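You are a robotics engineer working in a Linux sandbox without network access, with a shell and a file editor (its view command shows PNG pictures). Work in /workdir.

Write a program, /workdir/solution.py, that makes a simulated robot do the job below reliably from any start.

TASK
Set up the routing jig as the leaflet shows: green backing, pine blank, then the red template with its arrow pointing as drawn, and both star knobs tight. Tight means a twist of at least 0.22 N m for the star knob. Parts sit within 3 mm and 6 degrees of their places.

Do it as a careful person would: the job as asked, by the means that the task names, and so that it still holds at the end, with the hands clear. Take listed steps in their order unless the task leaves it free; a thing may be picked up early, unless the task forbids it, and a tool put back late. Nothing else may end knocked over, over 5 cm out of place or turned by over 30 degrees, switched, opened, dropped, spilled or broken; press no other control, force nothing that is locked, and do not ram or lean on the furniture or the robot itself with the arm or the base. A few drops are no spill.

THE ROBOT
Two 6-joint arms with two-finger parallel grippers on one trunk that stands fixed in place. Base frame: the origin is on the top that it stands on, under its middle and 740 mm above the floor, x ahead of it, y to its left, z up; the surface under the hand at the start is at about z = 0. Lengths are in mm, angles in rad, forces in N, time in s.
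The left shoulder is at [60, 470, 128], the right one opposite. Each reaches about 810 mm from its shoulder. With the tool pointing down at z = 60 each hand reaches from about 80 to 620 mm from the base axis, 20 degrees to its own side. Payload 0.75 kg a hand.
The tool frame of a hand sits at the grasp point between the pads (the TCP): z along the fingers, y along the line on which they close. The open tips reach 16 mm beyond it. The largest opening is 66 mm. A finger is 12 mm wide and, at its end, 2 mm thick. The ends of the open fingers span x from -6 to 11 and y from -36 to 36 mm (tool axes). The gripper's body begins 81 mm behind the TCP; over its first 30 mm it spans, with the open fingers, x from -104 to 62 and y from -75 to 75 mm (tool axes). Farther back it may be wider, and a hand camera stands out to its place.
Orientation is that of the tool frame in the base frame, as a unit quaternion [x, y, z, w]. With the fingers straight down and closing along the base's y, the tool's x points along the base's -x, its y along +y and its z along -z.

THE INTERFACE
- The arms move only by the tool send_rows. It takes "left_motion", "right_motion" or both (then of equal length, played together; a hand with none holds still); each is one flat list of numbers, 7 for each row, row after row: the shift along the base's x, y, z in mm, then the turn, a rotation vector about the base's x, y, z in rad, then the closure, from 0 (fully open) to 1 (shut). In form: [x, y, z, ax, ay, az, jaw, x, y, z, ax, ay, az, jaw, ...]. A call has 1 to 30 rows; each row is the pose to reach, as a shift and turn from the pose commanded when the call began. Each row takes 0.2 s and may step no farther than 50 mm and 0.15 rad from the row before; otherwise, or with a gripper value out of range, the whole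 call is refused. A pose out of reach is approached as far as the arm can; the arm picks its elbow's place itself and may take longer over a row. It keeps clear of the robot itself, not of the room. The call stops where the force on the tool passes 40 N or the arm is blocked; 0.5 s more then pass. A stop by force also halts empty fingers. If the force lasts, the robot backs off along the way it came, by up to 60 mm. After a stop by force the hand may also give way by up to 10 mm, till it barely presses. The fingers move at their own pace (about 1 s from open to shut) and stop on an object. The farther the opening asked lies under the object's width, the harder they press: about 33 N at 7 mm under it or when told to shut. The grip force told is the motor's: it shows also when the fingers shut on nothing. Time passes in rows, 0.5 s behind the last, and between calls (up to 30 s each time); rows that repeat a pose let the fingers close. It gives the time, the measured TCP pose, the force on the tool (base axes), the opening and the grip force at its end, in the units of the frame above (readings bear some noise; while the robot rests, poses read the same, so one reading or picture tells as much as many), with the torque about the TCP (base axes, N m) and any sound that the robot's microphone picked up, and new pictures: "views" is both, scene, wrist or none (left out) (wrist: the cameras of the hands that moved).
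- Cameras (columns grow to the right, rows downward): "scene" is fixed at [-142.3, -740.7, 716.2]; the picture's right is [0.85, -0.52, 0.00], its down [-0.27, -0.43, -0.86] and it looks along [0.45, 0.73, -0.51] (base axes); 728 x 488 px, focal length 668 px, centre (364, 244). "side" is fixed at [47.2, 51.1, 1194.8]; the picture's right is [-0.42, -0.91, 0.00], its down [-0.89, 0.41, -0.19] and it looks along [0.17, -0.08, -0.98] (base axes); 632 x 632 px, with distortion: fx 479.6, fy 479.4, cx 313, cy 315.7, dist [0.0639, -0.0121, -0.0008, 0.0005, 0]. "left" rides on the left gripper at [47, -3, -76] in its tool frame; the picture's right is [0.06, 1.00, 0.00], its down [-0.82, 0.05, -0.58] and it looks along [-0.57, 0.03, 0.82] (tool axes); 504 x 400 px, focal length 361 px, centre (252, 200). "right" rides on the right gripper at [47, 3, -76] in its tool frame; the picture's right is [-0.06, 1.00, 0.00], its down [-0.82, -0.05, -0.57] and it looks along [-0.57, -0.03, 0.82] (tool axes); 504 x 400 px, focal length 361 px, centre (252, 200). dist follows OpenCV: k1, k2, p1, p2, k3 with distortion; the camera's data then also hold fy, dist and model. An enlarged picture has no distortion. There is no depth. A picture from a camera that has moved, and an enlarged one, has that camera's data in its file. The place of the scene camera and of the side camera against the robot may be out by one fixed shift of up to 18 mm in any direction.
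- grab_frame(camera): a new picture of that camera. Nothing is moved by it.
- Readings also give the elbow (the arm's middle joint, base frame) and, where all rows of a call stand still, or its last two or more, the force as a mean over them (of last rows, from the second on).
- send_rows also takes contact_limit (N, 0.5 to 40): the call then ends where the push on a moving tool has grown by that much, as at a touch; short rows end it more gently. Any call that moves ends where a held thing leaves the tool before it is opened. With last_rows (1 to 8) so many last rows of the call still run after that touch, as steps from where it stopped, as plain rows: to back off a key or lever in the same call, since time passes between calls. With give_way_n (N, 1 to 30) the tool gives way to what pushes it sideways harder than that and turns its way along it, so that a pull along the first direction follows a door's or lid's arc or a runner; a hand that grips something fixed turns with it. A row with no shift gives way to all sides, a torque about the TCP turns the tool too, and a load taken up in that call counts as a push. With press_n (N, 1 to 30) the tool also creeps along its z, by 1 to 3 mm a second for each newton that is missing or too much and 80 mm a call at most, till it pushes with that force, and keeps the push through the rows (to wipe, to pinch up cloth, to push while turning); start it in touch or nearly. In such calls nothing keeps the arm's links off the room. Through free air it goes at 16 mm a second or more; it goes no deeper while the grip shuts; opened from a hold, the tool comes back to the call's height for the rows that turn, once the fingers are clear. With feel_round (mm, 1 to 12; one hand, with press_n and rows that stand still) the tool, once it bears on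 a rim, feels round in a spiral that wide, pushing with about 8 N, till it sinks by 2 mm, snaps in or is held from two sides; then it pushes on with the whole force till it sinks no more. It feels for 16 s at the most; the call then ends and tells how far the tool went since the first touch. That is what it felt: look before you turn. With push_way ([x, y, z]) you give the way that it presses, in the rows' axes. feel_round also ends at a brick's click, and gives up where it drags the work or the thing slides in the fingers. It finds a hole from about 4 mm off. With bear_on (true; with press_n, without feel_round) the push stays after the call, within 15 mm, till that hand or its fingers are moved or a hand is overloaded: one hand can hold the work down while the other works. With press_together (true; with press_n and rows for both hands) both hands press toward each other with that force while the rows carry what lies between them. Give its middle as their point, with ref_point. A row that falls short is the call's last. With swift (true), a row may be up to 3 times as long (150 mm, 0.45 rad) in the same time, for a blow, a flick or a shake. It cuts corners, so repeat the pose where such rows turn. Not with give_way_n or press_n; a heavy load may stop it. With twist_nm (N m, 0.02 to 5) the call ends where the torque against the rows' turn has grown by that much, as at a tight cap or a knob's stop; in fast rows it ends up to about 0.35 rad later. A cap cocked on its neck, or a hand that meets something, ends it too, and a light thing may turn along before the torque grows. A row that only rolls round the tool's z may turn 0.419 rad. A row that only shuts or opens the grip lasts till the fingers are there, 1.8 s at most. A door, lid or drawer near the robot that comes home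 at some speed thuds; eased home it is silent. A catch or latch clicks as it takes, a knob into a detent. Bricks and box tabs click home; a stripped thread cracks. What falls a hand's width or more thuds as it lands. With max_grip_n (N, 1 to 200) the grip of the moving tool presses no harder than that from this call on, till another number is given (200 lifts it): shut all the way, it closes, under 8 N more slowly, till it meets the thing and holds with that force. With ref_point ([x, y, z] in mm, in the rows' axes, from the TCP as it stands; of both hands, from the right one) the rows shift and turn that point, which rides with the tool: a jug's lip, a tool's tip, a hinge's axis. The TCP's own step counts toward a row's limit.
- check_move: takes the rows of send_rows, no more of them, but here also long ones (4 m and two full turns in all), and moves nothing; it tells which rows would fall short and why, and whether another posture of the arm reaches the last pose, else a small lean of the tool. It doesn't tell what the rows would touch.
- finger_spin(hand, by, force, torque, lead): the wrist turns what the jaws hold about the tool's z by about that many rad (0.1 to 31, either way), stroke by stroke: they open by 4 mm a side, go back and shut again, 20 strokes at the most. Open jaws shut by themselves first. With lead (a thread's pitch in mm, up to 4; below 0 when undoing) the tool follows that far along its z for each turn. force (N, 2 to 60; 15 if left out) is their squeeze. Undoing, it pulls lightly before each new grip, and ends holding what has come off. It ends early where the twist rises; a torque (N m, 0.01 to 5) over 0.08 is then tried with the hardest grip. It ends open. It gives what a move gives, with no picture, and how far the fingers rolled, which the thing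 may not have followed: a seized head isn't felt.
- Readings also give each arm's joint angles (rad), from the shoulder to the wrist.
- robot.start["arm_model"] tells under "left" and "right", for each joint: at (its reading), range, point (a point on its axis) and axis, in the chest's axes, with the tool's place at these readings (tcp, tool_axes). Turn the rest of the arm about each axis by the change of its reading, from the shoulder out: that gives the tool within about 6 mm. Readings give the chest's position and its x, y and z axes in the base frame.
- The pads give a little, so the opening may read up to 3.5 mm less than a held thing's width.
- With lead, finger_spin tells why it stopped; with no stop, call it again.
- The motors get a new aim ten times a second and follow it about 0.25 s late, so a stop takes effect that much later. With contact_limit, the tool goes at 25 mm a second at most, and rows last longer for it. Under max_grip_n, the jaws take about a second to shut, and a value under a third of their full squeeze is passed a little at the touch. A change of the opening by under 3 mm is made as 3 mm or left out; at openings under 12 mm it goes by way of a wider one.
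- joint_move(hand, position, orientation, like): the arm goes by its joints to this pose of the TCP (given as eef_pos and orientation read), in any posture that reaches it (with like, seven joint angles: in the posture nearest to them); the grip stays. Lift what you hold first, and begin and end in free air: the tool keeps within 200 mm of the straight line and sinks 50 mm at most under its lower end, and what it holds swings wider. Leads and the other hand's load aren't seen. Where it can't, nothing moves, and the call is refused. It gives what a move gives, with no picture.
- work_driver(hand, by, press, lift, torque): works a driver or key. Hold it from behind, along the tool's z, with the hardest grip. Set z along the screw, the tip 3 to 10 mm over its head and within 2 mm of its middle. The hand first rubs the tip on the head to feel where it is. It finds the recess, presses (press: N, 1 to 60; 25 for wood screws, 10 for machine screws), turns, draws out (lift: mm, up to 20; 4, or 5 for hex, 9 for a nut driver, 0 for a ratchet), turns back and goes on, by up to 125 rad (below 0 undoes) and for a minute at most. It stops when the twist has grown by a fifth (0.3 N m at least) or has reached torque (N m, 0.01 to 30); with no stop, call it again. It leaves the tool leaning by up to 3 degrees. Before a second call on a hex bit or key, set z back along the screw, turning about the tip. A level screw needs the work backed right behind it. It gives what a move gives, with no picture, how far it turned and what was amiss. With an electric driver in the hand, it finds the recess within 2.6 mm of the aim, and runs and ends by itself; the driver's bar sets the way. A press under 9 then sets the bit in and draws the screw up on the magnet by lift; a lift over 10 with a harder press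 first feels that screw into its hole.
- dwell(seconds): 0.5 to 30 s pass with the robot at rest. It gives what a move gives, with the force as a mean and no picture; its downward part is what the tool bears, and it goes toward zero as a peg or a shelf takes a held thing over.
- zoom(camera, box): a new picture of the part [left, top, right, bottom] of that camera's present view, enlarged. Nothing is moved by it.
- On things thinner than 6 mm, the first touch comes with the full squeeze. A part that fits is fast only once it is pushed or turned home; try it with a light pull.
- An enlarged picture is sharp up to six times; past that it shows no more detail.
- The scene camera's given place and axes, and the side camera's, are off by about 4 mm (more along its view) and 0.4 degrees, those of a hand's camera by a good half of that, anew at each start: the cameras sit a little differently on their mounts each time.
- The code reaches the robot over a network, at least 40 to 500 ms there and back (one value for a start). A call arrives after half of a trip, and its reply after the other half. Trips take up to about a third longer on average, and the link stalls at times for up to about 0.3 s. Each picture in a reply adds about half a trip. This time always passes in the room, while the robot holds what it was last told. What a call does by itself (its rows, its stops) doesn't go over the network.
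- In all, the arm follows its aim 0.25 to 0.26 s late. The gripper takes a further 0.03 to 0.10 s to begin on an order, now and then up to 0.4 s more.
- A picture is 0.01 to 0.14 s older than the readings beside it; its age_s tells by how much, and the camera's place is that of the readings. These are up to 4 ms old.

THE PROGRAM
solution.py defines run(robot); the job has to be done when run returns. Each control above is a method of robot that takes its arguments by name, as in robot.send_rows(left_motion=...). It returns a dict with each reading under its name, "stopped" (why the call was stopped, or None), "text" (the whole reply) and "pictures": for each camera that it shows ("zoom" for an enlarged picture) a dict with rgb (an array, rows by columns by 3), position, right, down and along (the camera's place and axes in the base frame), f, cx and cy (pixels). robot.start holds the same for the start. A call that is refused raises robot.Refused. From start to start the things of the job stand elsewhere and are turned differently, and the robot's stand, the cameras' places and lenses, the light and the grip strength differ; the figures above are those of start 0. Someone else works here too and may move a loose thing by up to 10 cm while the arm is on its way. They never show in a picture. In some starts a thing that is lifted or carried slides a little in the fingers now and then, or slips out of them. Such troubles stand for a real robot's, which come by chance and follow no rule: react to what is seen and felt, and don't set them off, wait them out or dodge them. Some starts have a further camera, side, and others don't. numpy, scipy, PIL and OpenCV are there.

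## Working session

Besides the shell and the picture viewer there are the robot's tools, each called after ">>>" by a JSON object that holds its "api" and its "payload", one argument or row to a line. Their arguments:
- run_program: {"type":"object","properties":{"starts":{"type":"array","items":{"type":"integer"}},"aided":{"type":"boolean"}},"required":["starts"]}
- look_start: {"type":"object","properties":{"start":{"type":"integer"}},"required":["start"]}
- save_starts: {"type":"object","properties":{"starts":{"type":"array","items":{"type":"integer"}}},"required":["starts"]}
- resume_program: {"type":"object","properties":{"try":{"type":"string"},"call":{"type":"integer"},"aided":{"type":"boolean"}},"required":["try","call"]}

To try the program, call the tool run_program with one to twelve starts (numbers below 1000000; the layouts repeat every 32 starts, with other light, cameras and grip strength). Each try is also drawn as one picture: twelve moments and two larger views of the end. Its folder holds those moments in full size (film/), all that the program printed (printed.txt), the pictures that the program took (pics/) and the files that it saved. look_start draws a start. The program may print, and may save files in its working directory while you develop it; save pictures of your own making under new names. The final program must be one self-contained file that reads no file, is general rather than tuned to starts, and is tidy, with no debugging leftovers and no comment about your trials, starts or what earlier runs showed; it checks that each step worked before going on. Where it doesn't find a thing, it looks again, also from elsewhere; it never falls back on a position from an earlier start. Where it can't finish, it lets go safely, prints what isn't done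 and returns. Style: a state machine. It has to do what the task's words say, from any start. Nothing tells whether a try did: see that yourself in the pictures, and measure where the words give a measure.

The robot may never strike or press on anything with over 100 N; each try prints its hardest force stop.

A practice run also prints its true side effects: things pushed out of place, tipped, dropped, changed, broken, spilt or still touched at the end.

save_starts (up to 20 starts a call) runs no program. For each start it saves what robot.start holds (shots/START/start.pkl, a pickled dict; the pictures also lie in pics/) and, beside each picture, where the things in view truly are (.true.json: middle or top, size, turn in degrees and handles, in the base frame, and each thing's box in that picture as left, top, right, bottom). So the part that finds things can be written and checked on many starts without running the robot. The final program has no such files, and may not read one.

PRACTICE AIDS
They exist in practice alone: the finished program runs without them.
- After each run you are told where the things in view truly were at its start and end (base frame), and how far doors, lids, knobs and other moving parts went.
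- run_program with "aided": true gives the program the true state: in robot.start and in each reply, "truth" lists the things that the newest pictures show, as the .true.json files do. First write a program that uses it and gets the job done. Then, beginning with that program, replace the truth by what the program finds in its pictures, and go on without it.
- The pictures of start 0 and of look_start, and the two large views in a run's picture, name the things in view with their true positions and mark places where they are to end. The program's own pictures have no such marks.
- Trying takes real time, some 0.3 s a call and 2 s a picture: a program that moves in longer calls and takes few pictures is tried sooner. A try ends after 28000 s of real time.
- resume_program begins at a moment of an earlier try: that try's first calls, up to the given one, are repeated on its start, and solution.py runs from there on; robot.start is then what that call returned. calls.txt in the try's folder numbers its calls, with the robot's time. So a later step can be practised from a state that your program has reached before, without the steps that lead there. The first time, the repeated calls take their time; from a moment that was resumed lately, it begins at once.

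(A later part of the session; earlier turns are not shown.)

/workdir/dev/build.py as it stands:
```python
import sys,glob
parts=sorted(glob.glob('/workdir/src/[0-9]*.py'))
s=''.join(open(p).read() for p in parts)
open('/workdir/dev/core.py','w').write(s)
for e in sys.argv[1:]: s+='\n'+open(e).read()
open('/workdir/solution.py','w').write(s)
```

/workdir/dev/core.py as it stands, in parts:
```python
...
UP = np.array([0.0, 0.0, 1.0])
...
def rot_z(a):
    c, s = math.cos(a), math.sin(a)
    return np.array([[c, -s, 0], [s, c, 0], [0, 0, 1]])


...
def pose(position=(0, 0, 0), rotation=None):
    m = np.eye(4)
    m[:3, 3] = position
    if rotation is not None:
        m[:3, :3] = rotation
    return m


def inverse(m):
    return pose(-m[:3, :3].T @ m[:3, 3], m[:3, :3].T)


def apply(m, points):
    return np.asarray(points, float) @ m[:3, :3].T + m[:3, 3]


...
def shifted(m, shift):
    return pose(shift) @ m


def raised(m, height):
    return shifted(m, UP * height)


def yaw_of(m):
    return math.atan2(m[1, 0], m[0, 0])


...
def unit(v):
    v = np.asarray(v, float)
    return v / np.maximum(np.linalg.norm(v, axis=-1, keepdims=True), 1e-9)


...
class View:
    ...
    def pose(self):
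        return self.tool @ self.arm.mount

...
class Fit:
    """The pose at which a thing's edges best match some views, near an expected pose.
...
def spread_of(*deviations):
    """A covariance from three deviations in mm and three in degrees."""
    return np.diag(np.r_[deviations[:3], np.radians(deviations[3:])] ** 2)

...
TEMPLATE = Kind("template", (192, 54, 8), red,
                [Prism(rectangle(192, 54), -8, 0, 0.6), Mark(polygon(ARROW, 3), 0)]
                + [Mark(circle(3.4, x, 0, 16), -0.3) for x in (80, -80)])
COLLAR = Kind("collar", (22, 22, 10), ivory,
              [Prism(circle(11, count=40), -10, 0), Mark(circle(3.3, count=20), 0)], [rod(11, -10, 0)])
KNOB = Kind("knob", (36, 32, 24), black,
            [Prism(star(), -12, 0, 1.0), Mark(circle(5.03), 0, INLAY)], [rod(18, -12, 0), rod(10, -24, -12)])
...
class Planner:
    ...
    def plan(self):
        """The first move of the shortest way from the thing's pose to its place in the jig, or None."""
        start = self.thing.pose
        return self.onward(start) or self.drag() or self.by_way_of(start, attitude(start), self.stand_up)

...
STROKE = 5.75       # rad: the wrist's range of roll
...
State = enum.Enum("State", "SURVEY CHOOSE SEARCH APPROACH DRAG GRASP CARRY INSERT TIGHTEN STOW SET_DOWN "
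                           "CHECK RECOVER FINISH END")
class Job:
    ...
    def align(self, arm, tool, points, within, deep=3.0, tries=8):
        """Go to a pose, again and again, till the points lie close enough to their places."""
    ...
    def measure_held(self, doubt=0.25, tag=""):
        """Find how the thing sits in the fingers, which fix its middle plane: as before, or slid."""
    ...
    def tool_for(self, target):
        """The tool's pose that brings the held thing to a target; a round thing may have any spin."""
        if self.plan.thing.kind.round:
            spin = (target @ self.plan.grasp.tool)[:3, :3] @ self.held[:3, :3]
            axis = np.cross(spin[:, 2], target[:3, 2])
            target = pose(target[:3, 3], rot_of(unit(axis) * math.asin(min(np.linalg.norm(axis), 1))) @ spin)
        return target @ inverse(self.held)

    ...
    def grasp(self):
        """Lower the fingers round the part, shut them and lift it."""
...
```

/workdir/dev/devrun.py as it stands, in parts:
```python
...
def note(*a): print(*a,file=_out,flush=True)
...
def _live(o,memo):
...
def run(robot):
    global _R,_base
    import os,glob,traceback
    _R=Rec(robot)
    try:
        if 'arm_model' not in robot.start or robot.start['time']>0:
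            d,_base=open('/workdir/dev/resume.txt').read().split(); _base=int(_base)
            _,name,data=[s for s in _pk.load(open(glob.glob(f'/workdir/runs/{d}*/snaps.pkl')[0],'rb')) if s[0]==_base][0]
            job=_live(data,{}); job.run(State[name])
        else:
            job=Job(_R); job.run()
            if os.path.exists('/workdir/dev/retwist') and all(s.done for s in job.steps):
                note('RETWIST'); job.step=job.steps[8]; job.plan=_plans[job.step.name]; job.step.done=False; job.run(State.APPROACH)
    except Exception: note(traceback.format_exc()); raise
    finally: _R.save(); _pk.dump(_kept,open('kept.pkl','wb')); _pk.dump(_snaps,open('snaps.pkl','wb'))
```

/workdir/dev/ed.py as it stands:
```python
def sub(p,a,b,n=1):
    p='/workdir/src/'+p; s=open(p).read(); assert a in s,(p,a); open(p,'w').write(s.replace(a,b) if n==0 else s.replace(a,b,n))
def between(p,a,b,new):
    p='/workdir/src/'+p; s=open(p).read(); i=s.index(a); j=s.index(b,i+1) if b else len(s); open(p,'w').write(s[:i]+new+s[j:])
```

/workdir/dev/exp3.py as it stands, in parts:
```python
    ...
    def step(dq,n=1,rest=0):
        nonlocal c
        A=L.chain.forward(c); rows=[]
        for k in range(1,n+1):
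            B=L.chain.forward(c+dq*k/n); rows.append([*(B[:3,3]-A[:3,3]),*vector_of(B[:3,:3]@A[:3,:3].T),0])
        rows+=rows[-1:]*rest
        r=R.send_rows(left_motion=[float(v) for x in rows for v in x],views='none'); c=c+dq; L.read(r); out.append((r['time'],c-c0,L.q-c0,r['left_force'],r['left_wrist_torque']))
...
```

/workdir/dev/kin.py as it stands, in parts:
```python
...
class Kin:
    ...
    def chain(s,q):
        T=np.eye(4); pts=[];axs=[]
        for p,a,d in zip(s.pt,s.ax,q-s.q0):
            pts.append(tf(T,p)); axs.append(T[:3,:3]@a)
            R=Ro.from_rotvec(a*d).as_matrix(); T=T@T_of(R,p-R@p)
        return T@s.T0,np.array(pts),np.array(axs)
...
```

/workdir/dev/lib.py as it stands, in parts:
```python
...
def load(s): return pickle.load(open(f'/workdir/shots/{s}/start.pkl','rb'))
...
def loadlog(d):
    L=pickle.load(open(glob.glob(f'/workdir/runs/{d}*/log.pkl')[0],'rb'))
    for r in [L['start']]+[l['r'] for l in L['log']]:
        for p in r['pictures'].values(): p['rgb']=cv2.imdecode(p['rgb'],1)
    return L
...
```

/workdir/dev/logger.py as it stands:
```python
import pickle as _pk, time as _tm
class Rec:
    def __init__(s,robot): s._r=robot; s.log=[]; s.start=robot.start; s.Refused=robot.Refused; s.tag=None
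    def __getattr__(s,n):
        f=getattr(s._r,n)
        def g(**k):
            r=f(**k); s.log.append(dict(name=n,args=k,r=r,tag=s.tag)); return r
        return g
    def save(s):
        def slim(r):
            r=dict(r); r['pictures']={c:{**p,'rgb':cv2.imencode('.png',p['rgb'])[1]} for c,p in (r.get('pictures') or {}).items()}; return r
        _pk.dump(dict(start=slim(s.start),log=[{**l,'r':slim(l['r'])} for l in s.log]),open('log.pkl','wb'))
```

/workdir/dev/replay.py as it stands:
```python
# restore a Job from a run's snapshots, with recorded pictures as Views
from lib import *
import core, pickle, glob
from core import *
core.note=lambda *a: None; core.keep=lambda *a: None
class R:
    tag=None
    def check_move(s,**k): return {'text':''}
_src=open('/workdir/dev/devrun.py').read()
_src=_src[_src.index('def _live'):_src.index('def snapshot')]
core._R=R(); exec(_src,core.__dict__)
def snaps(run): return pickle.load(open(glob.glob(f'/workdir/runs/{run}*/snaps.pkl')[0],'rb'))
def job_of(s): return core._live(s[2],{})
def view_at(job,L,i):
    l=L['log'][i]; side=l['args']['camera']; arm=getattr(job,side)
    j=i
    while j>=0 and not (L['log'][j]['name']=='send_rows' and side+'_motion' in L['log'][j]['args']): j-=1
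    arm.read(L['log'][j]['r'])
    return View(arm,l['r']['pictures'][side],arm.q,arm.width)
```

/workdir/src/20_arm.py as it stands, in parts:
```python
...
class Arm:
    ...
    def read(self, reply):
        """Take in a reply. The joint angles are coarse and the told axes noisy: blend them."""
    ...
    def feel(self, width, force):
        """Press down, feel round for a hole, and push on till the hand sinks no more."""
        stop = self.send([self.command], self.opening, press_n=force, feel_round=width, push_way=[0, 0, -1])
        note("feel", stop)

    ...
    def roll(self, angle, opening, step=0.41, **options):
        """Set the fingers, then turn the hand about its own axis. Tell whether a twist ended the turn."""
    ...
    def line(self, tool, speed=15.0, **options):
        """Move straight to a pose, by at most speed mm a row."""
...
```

```bash
cd /workdir/runs; for d in 019* 02*; do grep -B2 "^pull" $d/out.txt | grep -v "^--\|feel" | sed 's/  */ /g; s/\[ /[/g; s/ \]/]/g' | tr '\n' ' ' | sed "s/align/\n${d#*_start} a/g" ; done | grep pull | awk '{print}' | sed 's/down 2/d/; s/\.\]/]/g; s/\. / /g' | cut -c1-150 | head -64
```

```text
12 a 1 [0.12 0.15 0.23] 0.13 [1 0 -1] d [0.3 -1.56 6.11] [-2 1 10] pull [0.61 -1.15 5.65] [-0.06 -0.02 0.31] [5 -4 -16] 
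12 a 7 [-1.89 -1.74 0.69] 2.62 [1 -0 -1] d [-0.3 -0.53 5.17] [-2 3 0] pull [-0.18 -0.72 6.59] [0.04 -0.13 0.22] [3 -4 -9] 
2 a 5 [-0 -0.55 0.05] 0.55 [-1 0 1] d [0.45 -1.55 6.81] [-3 1 13] pull [0.54 -1.07 6.48] [-0.07 -0.03 0.17] [5 -3 -15] 
2 a 7 [-0.26 -0.06 0.01] 0.32 [-0 1 0] d [0.13 -0.74 6.61] [-2 2 11] pull [0.16 -0.43 6.82] [-0.03 -0.05 0.08] [1 -2 -8] 
7 a 7 [0.53 -0.36 -0.2] 0.7 [0 0 -0] d [-0.35 -1.45 5.75] [-4 0 10] pull [-0.01 -0.35 5.02] [-0.02 -0.14 0.03] [4 -2 -19] 
7 a 7 [0.01 -0.34 0.26] 0.35 [-1 2 -1] d [0.07 -1.06 5.95] [-1 2 7] pull [0.25 -0.73 5.56] [-0.13 -0.19 0.03] [1 -0 -11] 
14 a 1 [0.18 0.12 -1.78] 0.2 [0 -0 -1] d [1.3 0.32 6.72] [-2 2 10] pull [0.58 -1.45 5.48] [-0.12 0.18 0.32] [3 -2 -18] 
14 a 2 [-0.02 0.07 -0.44] 0.04 [-0 2 -1] d [0.66 -0.59 5.83] [-1 3 9] pull [0.62 -0.58 5.86] [0.09 -0.05 0.29] [2 -0 -13] 
6 a 2 [-0.14 -0.33 -0.39] 0.31 [0 -2 0] d [0.84 -1.37 6.25] [-1 -0 11] pull [0.62 -1.1 6.04] [-0.08 -0.09 0.17] [6 -4 -18] 
6 a 4 [-0.08 -0.15 -0.17] 0.17 [2 -0 -0] d [0.46 -0.85 6.44] [-1 0 9] pull [0.72 -0.44 6.38] [0.02 -0.12 -0.06] [4 -4 -15] 
13 a 7 [0.68 0.33 0.17] 0.72 [-1 1 -0] d [2.72 -0.17 8.44] [-1 2 12] pull [2.12 -3.66 10.44] [1.51 -0.75 8.89] [1 -1 -0] 
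13 a 1 [0.21 0.43 -0.53] 0.45 [-1 1 -1] d [1.51 -0.73 8.15] [-2 3 11] pull [0.24 -2 6.58] [0.04 0.05 0.44] [4 -2 -20] 
13 a 1 [0.06 0.48 -0.98] 0.41 [-1 3 -0] d [0.53 -1.22 5.74] [-2 2 5] pull [1.05 -0.71 5.79] [-0.09 -0.01 0.29] [1 -2 -10] 
23 a 4 [0.21 -0.62 -0.45] 0.63 [-0 1 0] d [0.83 -1.52 6.36] [-2 1 11] pull [0.47 -1.82 6.92] [-0.1 0 0.19] [7 -6 -22] 
23 a 7 [-1.78 2.39 0.29] 3.24 [2 -2 -0] d [-0.46 0.29 8.72] [-0 1 11] pull [0.76 -0.86 7.27] [-0.05 0.04 0.13] [2 -2 -11] 
25 a 3 [-0.21 -0.54 0.18] 0.58 [-2 1 -1] d [0.83 -1.63 5.33] [-3 1 12] pull [1.23 -1.21 5.23] [-0.03 0.08 0.25] [5 -3 -21] 
25 a 1 [-0.68 0.19 0.04] 0.44 [-1 2 -0] d [0.54 -0.78 6.83] [-2 4 10] pull [1.49 0.11 6.08] [-0.08 0.11 0.09] [3 -1 -11] 
28 a 2 [0.25 -0.13 0.37] 0.3 [-0 0 -0] d [0.8 -1.72 6.5] [-3 2 8] pull [1 -0.82 5.9] [-0.09 -0.1 0.2] [4 -3 -18] 
28 a 4 [-0.42 -0.33 0.32] 0.53 [-1 1 -0] d [0.44 -0.9 6.54] [-1 2 10] pull [0.02 -0.96 6.82] [0.14 0.1 0.01] [1 0 -10] 
29 a 3 [0.08 -0.59 0.2] 0.52 [-0 0 0] d [0.81 -1 5.61] [-3 1 10] pull [0.86 -1.01 5.8] [0.02 -0.08 0.32] [2 -1 -16] 
29 a 7 [1.2 0.86 -0.39] 1.55 [2 -2 0] d [0.25 -0.51 5.7] [-0 2 3] pull [0.92 0.16 5.54] [0.03 -0.09 0.38] [2 -1 -15] 
31 a 5 [-0.05 0.36 -0.39] 0.44 [1 0 -1] d [0.62 -1.25 5.48] [-1 1 7] pull [0.63 -1.25 5.82] [-0.04 0.02 0.66] [4 -2 -20] 
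31 a 3 [0.37 0.25 -0.25] 0.45 [-0 0 -1] d [0.29 -0.7 5.53] [1 -0 8] pull [0.24 -0.48 5.78] [-0.06 -0.02 0.17] [1 -2 -14] 
5 a 5 [0.36 -0.58 -0.84] 0.68 [1 -2 0] d [0.5 -1.3 5.57] [-2 1 8] pull [0.48 -1.44 5.34] [0.02 -0.08 0.18] [3 -2 -18] 
5 a 7 [-0.01 -0.35 0.94] 0.36 [1 -2 -1] d [0.02 -0.38 5.48] [1 -0 4] pull [0.07 -0.41 7.26] [-0.03 -0.1 0] [4 -5 -14] 
9 a 4 [0.12 0.1 -1.01] 0.15 [2 -2 -0] d [0.8 -1.33 5.63] [0 -1 2] pull [0.71 -1.26 6.22] [-0 0.07 0.39] [6 -3 -19] 
9 a 3 [0.2 -0.32 -2.29] 0.37 [-0 1 -2] d [0.51 -0.82 6.41] [-2 2 4] pull [0.07 -0.9 6.48] [-0.07 0.11 0.17] [3 -3 -9] 
36 a 5 [0.72 0 -0.07] 0.71 [-2 2 -0] d [2.17 -0.81 8.68] [-4 1 11] pull [-0.14 -6.34 10.37] [0.26 -0.38 4.28] [1 -1 -1] down 2 [3.39 -1.63 8.38] [-0 -
37 a 5 [0.32 0.42 0.62] 0.54 [1 -0 -1] d [0.16 -1.37 5.34] [-2 0 3] pull [-0.04 -1.57 5.85] [-0.05 -0.02 0.19] [5 -4 -22] 
37 a 6 [-0.28 -0.15 -1] 0.37 [1 0 0] d [-0.18 -0.21 4.9] [-0 -0 7] pull [-0.57 -0.6 5.67] [0.08 -0.02 0] [2 -3 -12] 
40 a 3 [-0.14 0.06 -0.44] 0.21 [1 0 2] d [0.9 -1.56 5.99] [-2 0 9] pull [0.66 -1.32 5.71] [-0.07 0.02 0.12] [5 -2 -15] 
40 a 5 [0.18 -0.52 -1.32] 0.56 [-2 1 -2] d [0.64 -0.6 6.05] [-1 -1 9] pull [0.1 -0.79 6.55] [-0.01 0.02 0.09] [3 -2 -14] 
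43 a 3 [0.16 0.53 -0.45] 0.59 [-1 1 4] d [3.42 -1.17 7.82] [-2 0 14] pull [2.06 -7.16 9.99] [0.91 -0.62 4.81] [-1 -0 -1] down 2 [2.95 -0.94 8.12] [-1 
47 a 7 [0.36 0.09 0.01] 0.41 [3 -0 -1] d [1.24 -0.98 5.94] [-0 0 8] pull [1.38 -0.17 6.23] [-0.16 -0.06 1.04] [4 -3 -19] 
47 a 2 [-0.1 0.39 -0.05] 0.47 [-2 2 -1] d [0.67 0.12 4.86] [-1 1 8] pull [0.74 0.51 4.5] [0.04 -0.05 0.18] [1 -1 -12] 
48 a 5 [-0.2 -0.38 0.36] 0.49 [-0 -1 -1] d [0.23 -1.2 5.97] [-1 -0 4] pull [0.13 -1.38 6.04] [-0.04 -0.26 0.3] [5 -2 -18] 
48 a 2 [-0.06 0.08 -1.26] 0.21 [1 -1 0] d [0.28 -0.62 5.3] [-2 2 8] pull [0.34 0 4.72] [0.04 -0.17 0.12] [1 -0 -12] 
49 a 1 [-0.53 0.21 0.25] 0.37 [-0 0 -0] d [-0.21 0.31 7.85] [-2 2 10] pull [0.34 -1.21 7.62] [0.1 0.02 0.21] [2 -1 -14] 
49 a 5 [0.01 0.06 -1.25] 0.09 [3 -2 0] d [-0.18 0.25 7.5] [-2 3 7] pull [-1 -0.48 9.61] [-0.16 0.23 5.29] [1 -1 -1] down 2 [0.27 -0.12 4.63] [1 -2 9] 
50 a 4 [0.36 -0.39 -0.3] 0.58 [1 -2 0] d [0.84 -1.87 6.35] [-2 0 10] pull [0.93 -1.28 6.47] [-0.01 0.03 0.17] [5 -2 -21] 
50 a 5 [-0.59 -0.15 -1.45] 0.68 [1 -1 0] d [0.07 -0.01 5.5] [1 -1 6] pull [-0.17 -0.27 5.51] [0 0 0.08] [3 -4 -13] 
51 a 7 [-0.48 -0.05 0.26] 0.52 [-0 0 0] d [0.03 -1.65 5.96] [-1 -0 10] pull [-0.18 -2.02 5.87] [-0.06 -0.06 0.19] [4 -1 -18] 
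51 a 5 [-0.43 0.3 -0.64] 0.55 [2 -1 -0] d [-0.1 -0.66 5.64] [-3 2 5] pull [-0.6 -0.67 6.32] [0 -0.07 0.03] [2 -4 -12] 
52 a 2 [0.12 -0.02 0.46] 0.11 [-1 1 -0] d [1.7 -1.64 5.87] [-4 2 10] pull [1.49 -2.11 6.44] [0.1 0.14 0.33] [2 -1 -17] 
52 a 6 [-0.01 0.09 0.47] 0.08 [-0 1 -1] d [1.24 -0.66 6.4] [-1 3 6] pull [1.25 -0.24 6.01] [0.09 -0.03 0.22] [2 -1 -10] 
59 a 5 [0.4 0.41 -0.37] 0.54 [2 -1 1] d [0.09 -1.27 6.32] [-2 -0 8] pull [0.66 -0.41 6.22] [-0.17 -0.02 0.31] [6 -4 -19] 
59 a 4 [0.53 -0.43 -0.83] 0.67 [-0 -0 -1] d [0.39 -0.31 4.85] [0 -0 3] pull [-0.49 0.92 5.29] [-0.1 0.03 0.18] [3 -4 -15] 
62 a 2 [0.43 -0.35 0.24] 0.5 [0 -0 1] d [0.78 -2.06 6.93] [-2 0 12] pull [1.21 -1.26 6.89] [-0.02 0.01 0.16] [3 -2 -16] 
```

```bash
cd /workdir; grep -A14 "STOPPED" runs/022_start62/out.txt | cut -c1-150; grep "stock knob" runs/022_start62/out.txt | cut -c1-150; cd dev; python3 show.py 022_start62 | tr '(' '\n' | awk -F, '$1>280 && $1<304' | tr '\n' ' '
```

```text
STOPPED stopped in row 4 (left hand): the held thing left the tool; the commanded pose is now the measured one
STATE RECOVER right knob t 498.6
   call 293
STATE SEARCH right knob t 501.2
   call 295
stock knob [] []
stock template [] []
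stock backing [] []
stock blank [] []
stock fence [] []
stock peg [] []
stock collar [] []
stock knob [] []
STATE CHOOSE right knob t 561.1
   call 326
stock knob [(array([453.3, 236.8,  12. ]), 0), (array([188.4, 344.3,  12. ]), 0)] [(0.89, 111), (0.86, 75)]
stock knob [] []
stock knob [] []
stock knob [] []
stock knob [] []
stock knob [] []
stock knob [] []
stock knob [] []
284, 'placed', ['knob']),  287, 'near', ['knob']),  296, 'at', []),  299, 'at', []),  302, 'at', []),  
```

```bash
cd /workdir/dev; python3 show.py 022_start62 287,296,299,302 1.2 2
```

```text
(no output)
```

View /workdir/tmp/show.png

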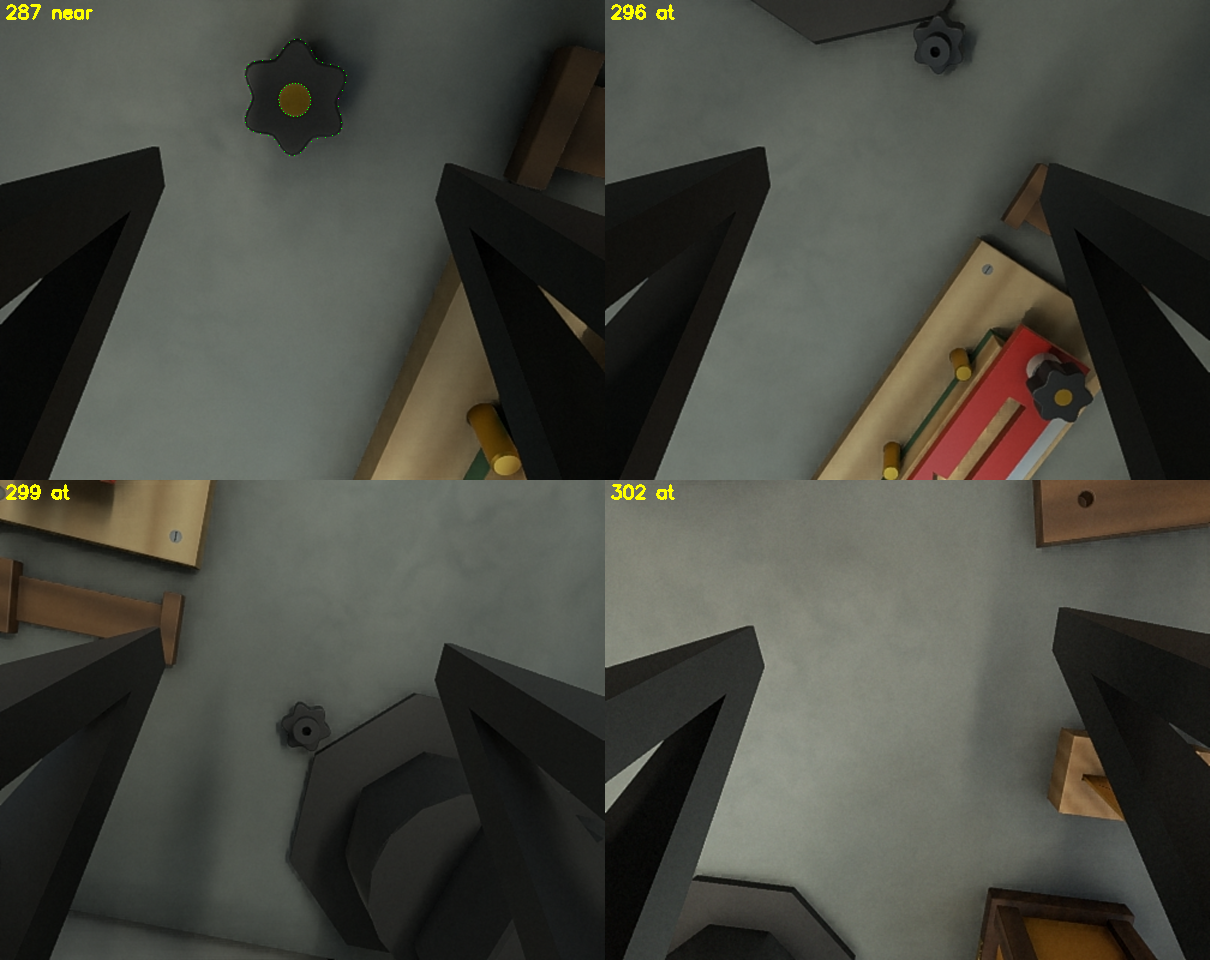

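```bash
cd /workdir/dev; python3 - <<'EOF'
from ed import *
sub('../dev/devrun.py',"            job=_live(data,{}); job.run(State[name])","""            job=_live(data,{})
            if os.path.exists('/workdir/dev/exp.py'): exec(open('/workdir/dev/exp.py').read(),{**globals(),'job':job,'state':State[name]})
            else: job.run(State[name])""")
sub('../dev/devrun.py',"d,_base=open('/workdir/dev/resume.txt').read().split(); _base=int(_base)","d,_base=open('/workdir/dev/resume.txt').read().split(); _base=int(_base)")
EOF
cat > exp.py <<'EOF'
self=job; plan,arm,step=job.plan,job.left,job.step
arm.roll(arm.roll_left - STROKE, 0)
plan.target = pose(plan.target[:3, 3], rot_z(yaw_of(arm.tool @ inverse(plan.grasp.tool))))
self.measure_held(tag="hover")
tool=self.tool_for(plan.target); ends=apply(self.held,[[0,0,-24]])
out=unit((tool[:3,3]-arm.chain.shoulder)*[1,1,0]); side=np.cross(UP,out)
def rel(): 
    d=(arm.tool-tool)[:3,3]; return np.round([d@out,d@side,d[2]],1)
for width,force in ((4,6),(6,6),(4,4)):
  for a,b in ((0,0),(-2,0),(-2,2),(-2,-2),(-4,0),(1,1)):
    aim=shifted(tool,out*a+side*b)
    self.align(arm,raised(aim,13),ends,0.6,1.5,3); before=rel(); t=arm.reply['time']
    arm.feel(width,force); txt=arm.reply['text']; k=txt.find('first touch')
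    note('TRIAL',width,force,(a,b),before,rel(),'%.0fs'%(arm.reply['time']-t),np.round(arm.force),txt[k+12:k+32].split('\n')[0],(arm.reply['stopped'] or '')[19:70])
    arm.line(raised(arm.tool,10))
EOF
echo "022_start43 426" > resume.txt; cd ..; python3 dev/build.py dev/logger.py dev/devrun.py
```

```text
(no output)
```

>>> {"api": "resume_program", "payload": {
  "try": "022_start43",
  "call": 426
}}

```text
start 43: the program crashed; ended at 910 s after 24 calls; force stops 1, the hardest at 40 N; side effects: jig knob0 is still touched; picture: runs/023_start43/film.png
truly, at the start (base frame, mm): aluminum fence middle [165.0, 94.0, 18.0], turned 9.0 degrees; fiberboard backing middle [538.0, 489.0, 6.0], turned 126.0 degrees; pine blank middle [432.0, -98.0, 10.0], turned 5.0 degrees; arrow template middle [348.0, 418.0, 16.0], turned 8.0 degrees; stop peg middle [249.0, 210.0, 20.0], turned -104.0 degrees; spacer collar middle [98.0, 268.0, 5.0], turned -177.0 degrees; stop peg middle [311.0, 279.0, 20.0], turned -16.0 degrees; spacer collar middle [287.0, -79.0, 5.0], turned 1.0 degrees; star knob middle [219.0, 268.0, 12.0], turned -168.0 degrees; star knob middle [159.0, 153.0, 12.0], turned -83.0 degrees; thumb nut middle [424.0, -401.0, 149.0], turned -90.0 degrees; lantern roof middle [378.0, -355.0, 165.0], turned -90.0 degrees; amber pane middle [378.0, -401.0, 78.0], turned 0.0 degrees; thumb nut middle [332.0, -309.0, 149.0], turned -90.0 degrees; amber pane middle [332.0, -355.0, 78.0], turned -90.0 degrees; amber pane middle [378.0, -309.0, 78.0], turned -180.0 degrees
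truly, at the end (base frame, mm): aluminum fence middle [426.0, 245.0, 25.0], turned 90.0 degrees; fiberboard backing middle [388.0, 245.0, 24.0], turned 90.0 degrees; pine blank middle [386.0, 246.0, 40.0], turned -90.0 degrees; arrow template middle [388.0, 245.0, 53.0], turned -90.0 degrees; stop peg middle [353.0, 290.0, 24.0], turned -29.0 degrees; spacer collar middle [388.0, 324.0, 62.0], turned 175.0 degrees; stop peg middle [353.0, 200.0, 24.0], turned -29.0 degrees; spacer collar middle [388.0, 165.0, 62.0], turned 21.0 degrees; star knob middle [388.0, 324.0, 85.0], turned 19.0 degrees; star knob middle [159.0, 153.0, 12.0], turned -83.0 degrees; template rest middle [348.0, 418.0, 6.0], turned 8.0 degrees; thumb nut middle [332.0, -309.0, 149.0], turned -90.0 degrees; lantern roof middle [378.0, -355.0, 165.0], turned -90.0 degrees; thumb nut middle [424.0, -401.0, 149.0], turned -90.0 degrees; amber pane middle [332.0, -355.0, 78.0], turned -90.0 degrees; amber pane middle [378.0, -309.0, 78.0], turned -180.0 degrees
Traceback (most recent call last):
  File "solution.py", line 1990, in run
    if os.path.exists('/workdir/dev/exp.py'): exec(open('/workdir/dev/exp.py').read(),{**globals(),'job':job,'state':State[name]})
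                                              ~~~~^^^^^^^^^^^^^^^^^^^^^^^^^^^^^^^^^^^^^^^^^^^^^^^^^^^^^^^^^^^^^^^^^^^^^^^^^^^^^^^^
  File "<string>", line 12, in <module>
  File "solution.py", line 1523, in align
    arm.line(tool, 12)
    ~~~~~~~~^^^^^^^^^^
  File "solution.py", line 358, in line
    self.follow([q - self.offset for q in path if q is not None] or [self.q], **options)
    ~~~~~~~~~~~^^^^^^^^^^^^^^^^^^^^^^^^^^^^^^^^^^^^^^^^^^^^^^^^^^^^^^^^^^^^^^^^^^^^^^^^^
  File "solution.py", line 272, in follow
    raise Stopped(stop)
<run_path>.Stopped: stopped in row 3 (left hand): the force on the tool passed its limit at 40 N (the readings are from after the stop); the commanded pose is now the measured one
```

```bash
cd /workdir; grep "TRIAL\|^align" runs/023_start43/out.txt | cut -c1-200
```

```text
align 2 [ 0.06 -1.36  1.19] 1.42 [0. 0. 0.]
TRIAL 4 6 (0, 0) [ 0.6 -1.2 14.2] [ 1.6 -0.9  7.2] 18s [-2. -5.  7.]  [-0.9, 1.1, -1.6] 
align 2 [-1.31  0.91 -0.31] 1.67 [-1.  1. -1.]
TRIAL 4 6 (-2, 0) [-3.6  0.3 12.7] [ 1.7 -1.2  7.6] 15s [-0.  0.  5.]  [0.7, -2.2, -2.1] eft hand): it sank and bears again, or is held from
align 2 [-0.73  0.56  0.2 ] 0.94 [-0. -0. -1.]
TRIAL 4 6 (-2, 2) [-2.9  2.2 13.2] [-4.8 -5.9  9.6] 11s [ 2. -4.  6.]  [-7.6, -5.1, -0.1] 
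align 2 [-0.16  0.46  0.49] 0.5 [-1.  0. -2.]
TRIAL 4 6 (-2, -2) [-2.3 -1.6 13.5] [ 1.5 -1.4  6.5] 18s [2. 3. 4.]  [-0.1, 0.0, -1.1] 
```

```bash
cd /workdir; ls runs/022_start59 runs/022_start59/film | head -40 | tr '\n' ' '; python3 - <<'EOF'
import json,glob
seen=set()
for f in glob.glob('shots/0/pics/*.true.json'):
    d=json.load(open(f))
    for t in d['things']:
        if t['name'] not in seen and ('base' in t['name'] or 'stud' in t['name'] or 'templ' in t['name'] or 'knob' in t['name']): seen.add(t['name']); print({k:v for k,v in t.items() if k!='box'})
    print([k for k in d if k!='things'])
EOF
```

```text
runs/022_start59: calls.txt film film.png kept.pkl log.pkl out.txt pics printed.txt snaps.pkl solution.py  runs/022_start59/film: 00_0s.png 01_26s.png 02_69s.png 03_100s.png 04_126s.png 05_161s.png 06_226s.png 07_282s.png 08_351s.png 09_436s.png 10_568s.png 11_680s.png {'name': 'arrow template', 'centre': [374.0, 423.0, 16.0], 'size': [192.0, 54.0, 8.0], 'yaw': -6.0, 'tilt': 0, 'foot_top_z': [12.0, 20.0]}
{'name': 'star knob', 'centre': [230.0, 448.0, 12.0], 'size': [36.0, 32.0, 24.0], 'yaw': 61.0, 'tilt': 0, 'foot_top_z': [0.0, 24.0]}
['time_s']
['time_s']
['time_s']
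['time_s']
```

```bash
cd /workdir/dev; cat > an41.py <<'EOF'
import glob,re,numpy as np,collections
D=collections.defaultdict(list)
for d in sorted(glob.glob('/workdir/runs/0[12][0-9]*')):
    if d.split('/')[-1][:3] not in('019','020','021','022'): continue
    seen=set()
    for l in open(d+'/out.txt'):
        if l.startswith('placed'):
            n=l[7:l.index('[')].strip()
            if n in seen: continue
            seen.add(n); D[n].append([float(x) for x in re.findall(r'-?\d[\d.]*',l)][:3])
for n,v in D.items(): v=np.array(v); print('%-13s'%n,len(v),np.round(np.median(v,0),2),np.round(1.48*np.median(abs(v-np.median(v,0)),0),2))
EOF
python3 an41.py
cat > an42.py <<'EOF'
from replay import *
import sys,re
np.set_printoptions(precision=2,suppress=True,linewidth=200)
rows=[]
for d in sorted(glob.glob('/workdir/runs/02[012]*')):
    run=d.split('/')[-1]; L=loadlog(run); S=snaps(run)
    for k,s in enumerate(S):
        if s[1]=='TIGHTEN' and S[k-1][1]=='INSERT':
            job=job_of(s); arm=job.left
            i=max(i for i in range(S[k-1][0],s[0]) if L['log'][i]['name']=='grab_frame')
            arm.read(L['log'][s[0]-2]['r']); pressed=arm.tool
            if abs(L['log'][s[0]-1]['r']['left_force'][2])<5: continue
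            held=inverse(job_of(s).left.tool)@job.plan.thing.pose
            v=view_at(job,L,i); base=job.calibration.base; goal=base@job.step.goal
            cap=(apply(pressed@held,[0,0,-24])-goal[:3,3])[:2]
            hull=[apply(v.tool@held,h)for h in KNOB.hulls]+[apply(t.pose,h) for t in job.bench.things if t.kind in(KNOB,COLLAR) and not t.loose and t is not job.plan.thing for h in t.kind.hulls]
            hull[1]=hull[0]
            tg=base@job.steps[5].goal
            f=Fit(TEMPLATE,tg,spread_of(1,1,.5,.15,.15,.3),[v],hull)
            stud=apply(inverse(tg),goal[:3,3]); vis=(apply(f.pose,stud)-goal[:3,3])[:2]
            fk=Fit(KNOB,v.tool@held,spread_of(1,1,.3,.3,.3,2),[v]); hk=(fk.pose-v.tool@held)[:2,3]
            print(run[4:],job.step.name[0],'cap',cap,'tmpl',vis,'%.2f %.2f'%(f.support,f.seen),'knob',hk)
            rows.append(np.r_[job.step.name[0]=='l',cap,vis,hk])
R=np.array(rows); np.save('/workdir/tmp/R.npy',R)
for side in(1,0): r=R[R[:,0]==side]; print(side,r.mean(0),r.std(0))
print(np.corrcoef((R-np.where(R[:,:1]==1,R[R[:,0]==1].mean(0),R[R[:,0]==0].mean(0)))[:,1:].T)[:2])
EOF
python3 an42.py | tail -16
```

```text
fence         25 [ 0.36  0.18 -0.1 ] [0.18 0.33 0.56]
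left peg      25 [ 0.47 -1.33 -1.14] [0.43 0.8  0.8 ]
right peg     25 [ 0.81 -0.61 -0.59] [0.65 0.86 1.23]
backing       25 [ 0.02  0.02 -0.32] [0.24 0.55 0.9 ]
blank         25 [-0.2   0.01 -0.26] [0.61 0.93 0.81]
template      25 [-0.41 -0.32  0.86] [0.38 0.38 0.71]
left collar   25 [-0.37 -0.11  1.78] [0.4  0.37 0.5 ]
right collar  25 [-0.04  0.91  1.66] [0.43 0.5  0.68]
left knob     23 [-0.92 -0.53  1.31] [0.3  0.31 0.37]
right knob    22 [-0.7   0.38  1.41] [0.41 0.24 0.53]
start48 l cap [ 0.87 -0.4 ] tmpl [-0.63  0.37] 0.99 0.25 knob [ 0.01 -0.01]
start48 r cap [0.72 0.53] tmpl [-0.1   0.32] 0.95 0.30 knob [ 0.02 -0.02]
start49 l cap [ 1.34 -0.28] tmpl [ 0.59 -0.48] 0.97 0.23 knob [-0.01  0.01]
start50 l cap [ 1.63 -0.99] tmpl [-0.17 -0.66] 0.97 0.22 knob [-0.    0.02]
start50 r cap [1.01 0.25] tmpl [-0.19  0.16] 0.98 0.45 knob [ 0.03 -0.1 ]
start51 l cap [ 1.11 -1.1 ] tmpl [-0.27 -0.49] 0.88 0.21 knob [-0.01  0.01]
start51 r cap [ 0.62 -0.05] tmpl [-0.21  0.07] 0.95 0.49 knob [ 0.02 -0.03]
start52 l cap [ 2.4  -0.87] tmpl [1.01 0.11] 0.98 0.18 knob [-0.03  0.04]
start52 r cap [1.98 0.36] tmpl [-0.35  0.67] 0.97 0.56 knob [ 0.01 -0.03]
start59 l cap [ 0.89 -0.64] tmpl [-0.39 -0.65] 1.00 0.18 knob [-0.01  0.01]
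start59 r cap [-0.04  1.12] tmpl [ 0.11 -0.25] 0.98 0.47 knob [ 0.01 -0.06]
start62 l cap [ 1.78 -1.11] tmpl [ 0.21 -0.66] 0.94 0.22 knob [-0.09  0.13]
1 [ 1.    1.45 -0.67  0.13 -0.29 -0.    0.01] [0.   0.34 0.37 0.37 0.38 0.04 0.05]
0 [ 0.    1.27  0.04 -0.16  0.14  0.01 -0.01] [0.   0.57 0.41 0.34 0.36 0.03 0.05]
[[ 1.   -0.32  0.28  0.04 -0.31  0.39]
 [-0.32  1.    0.1   0.08  0.46 -0.53]]
```

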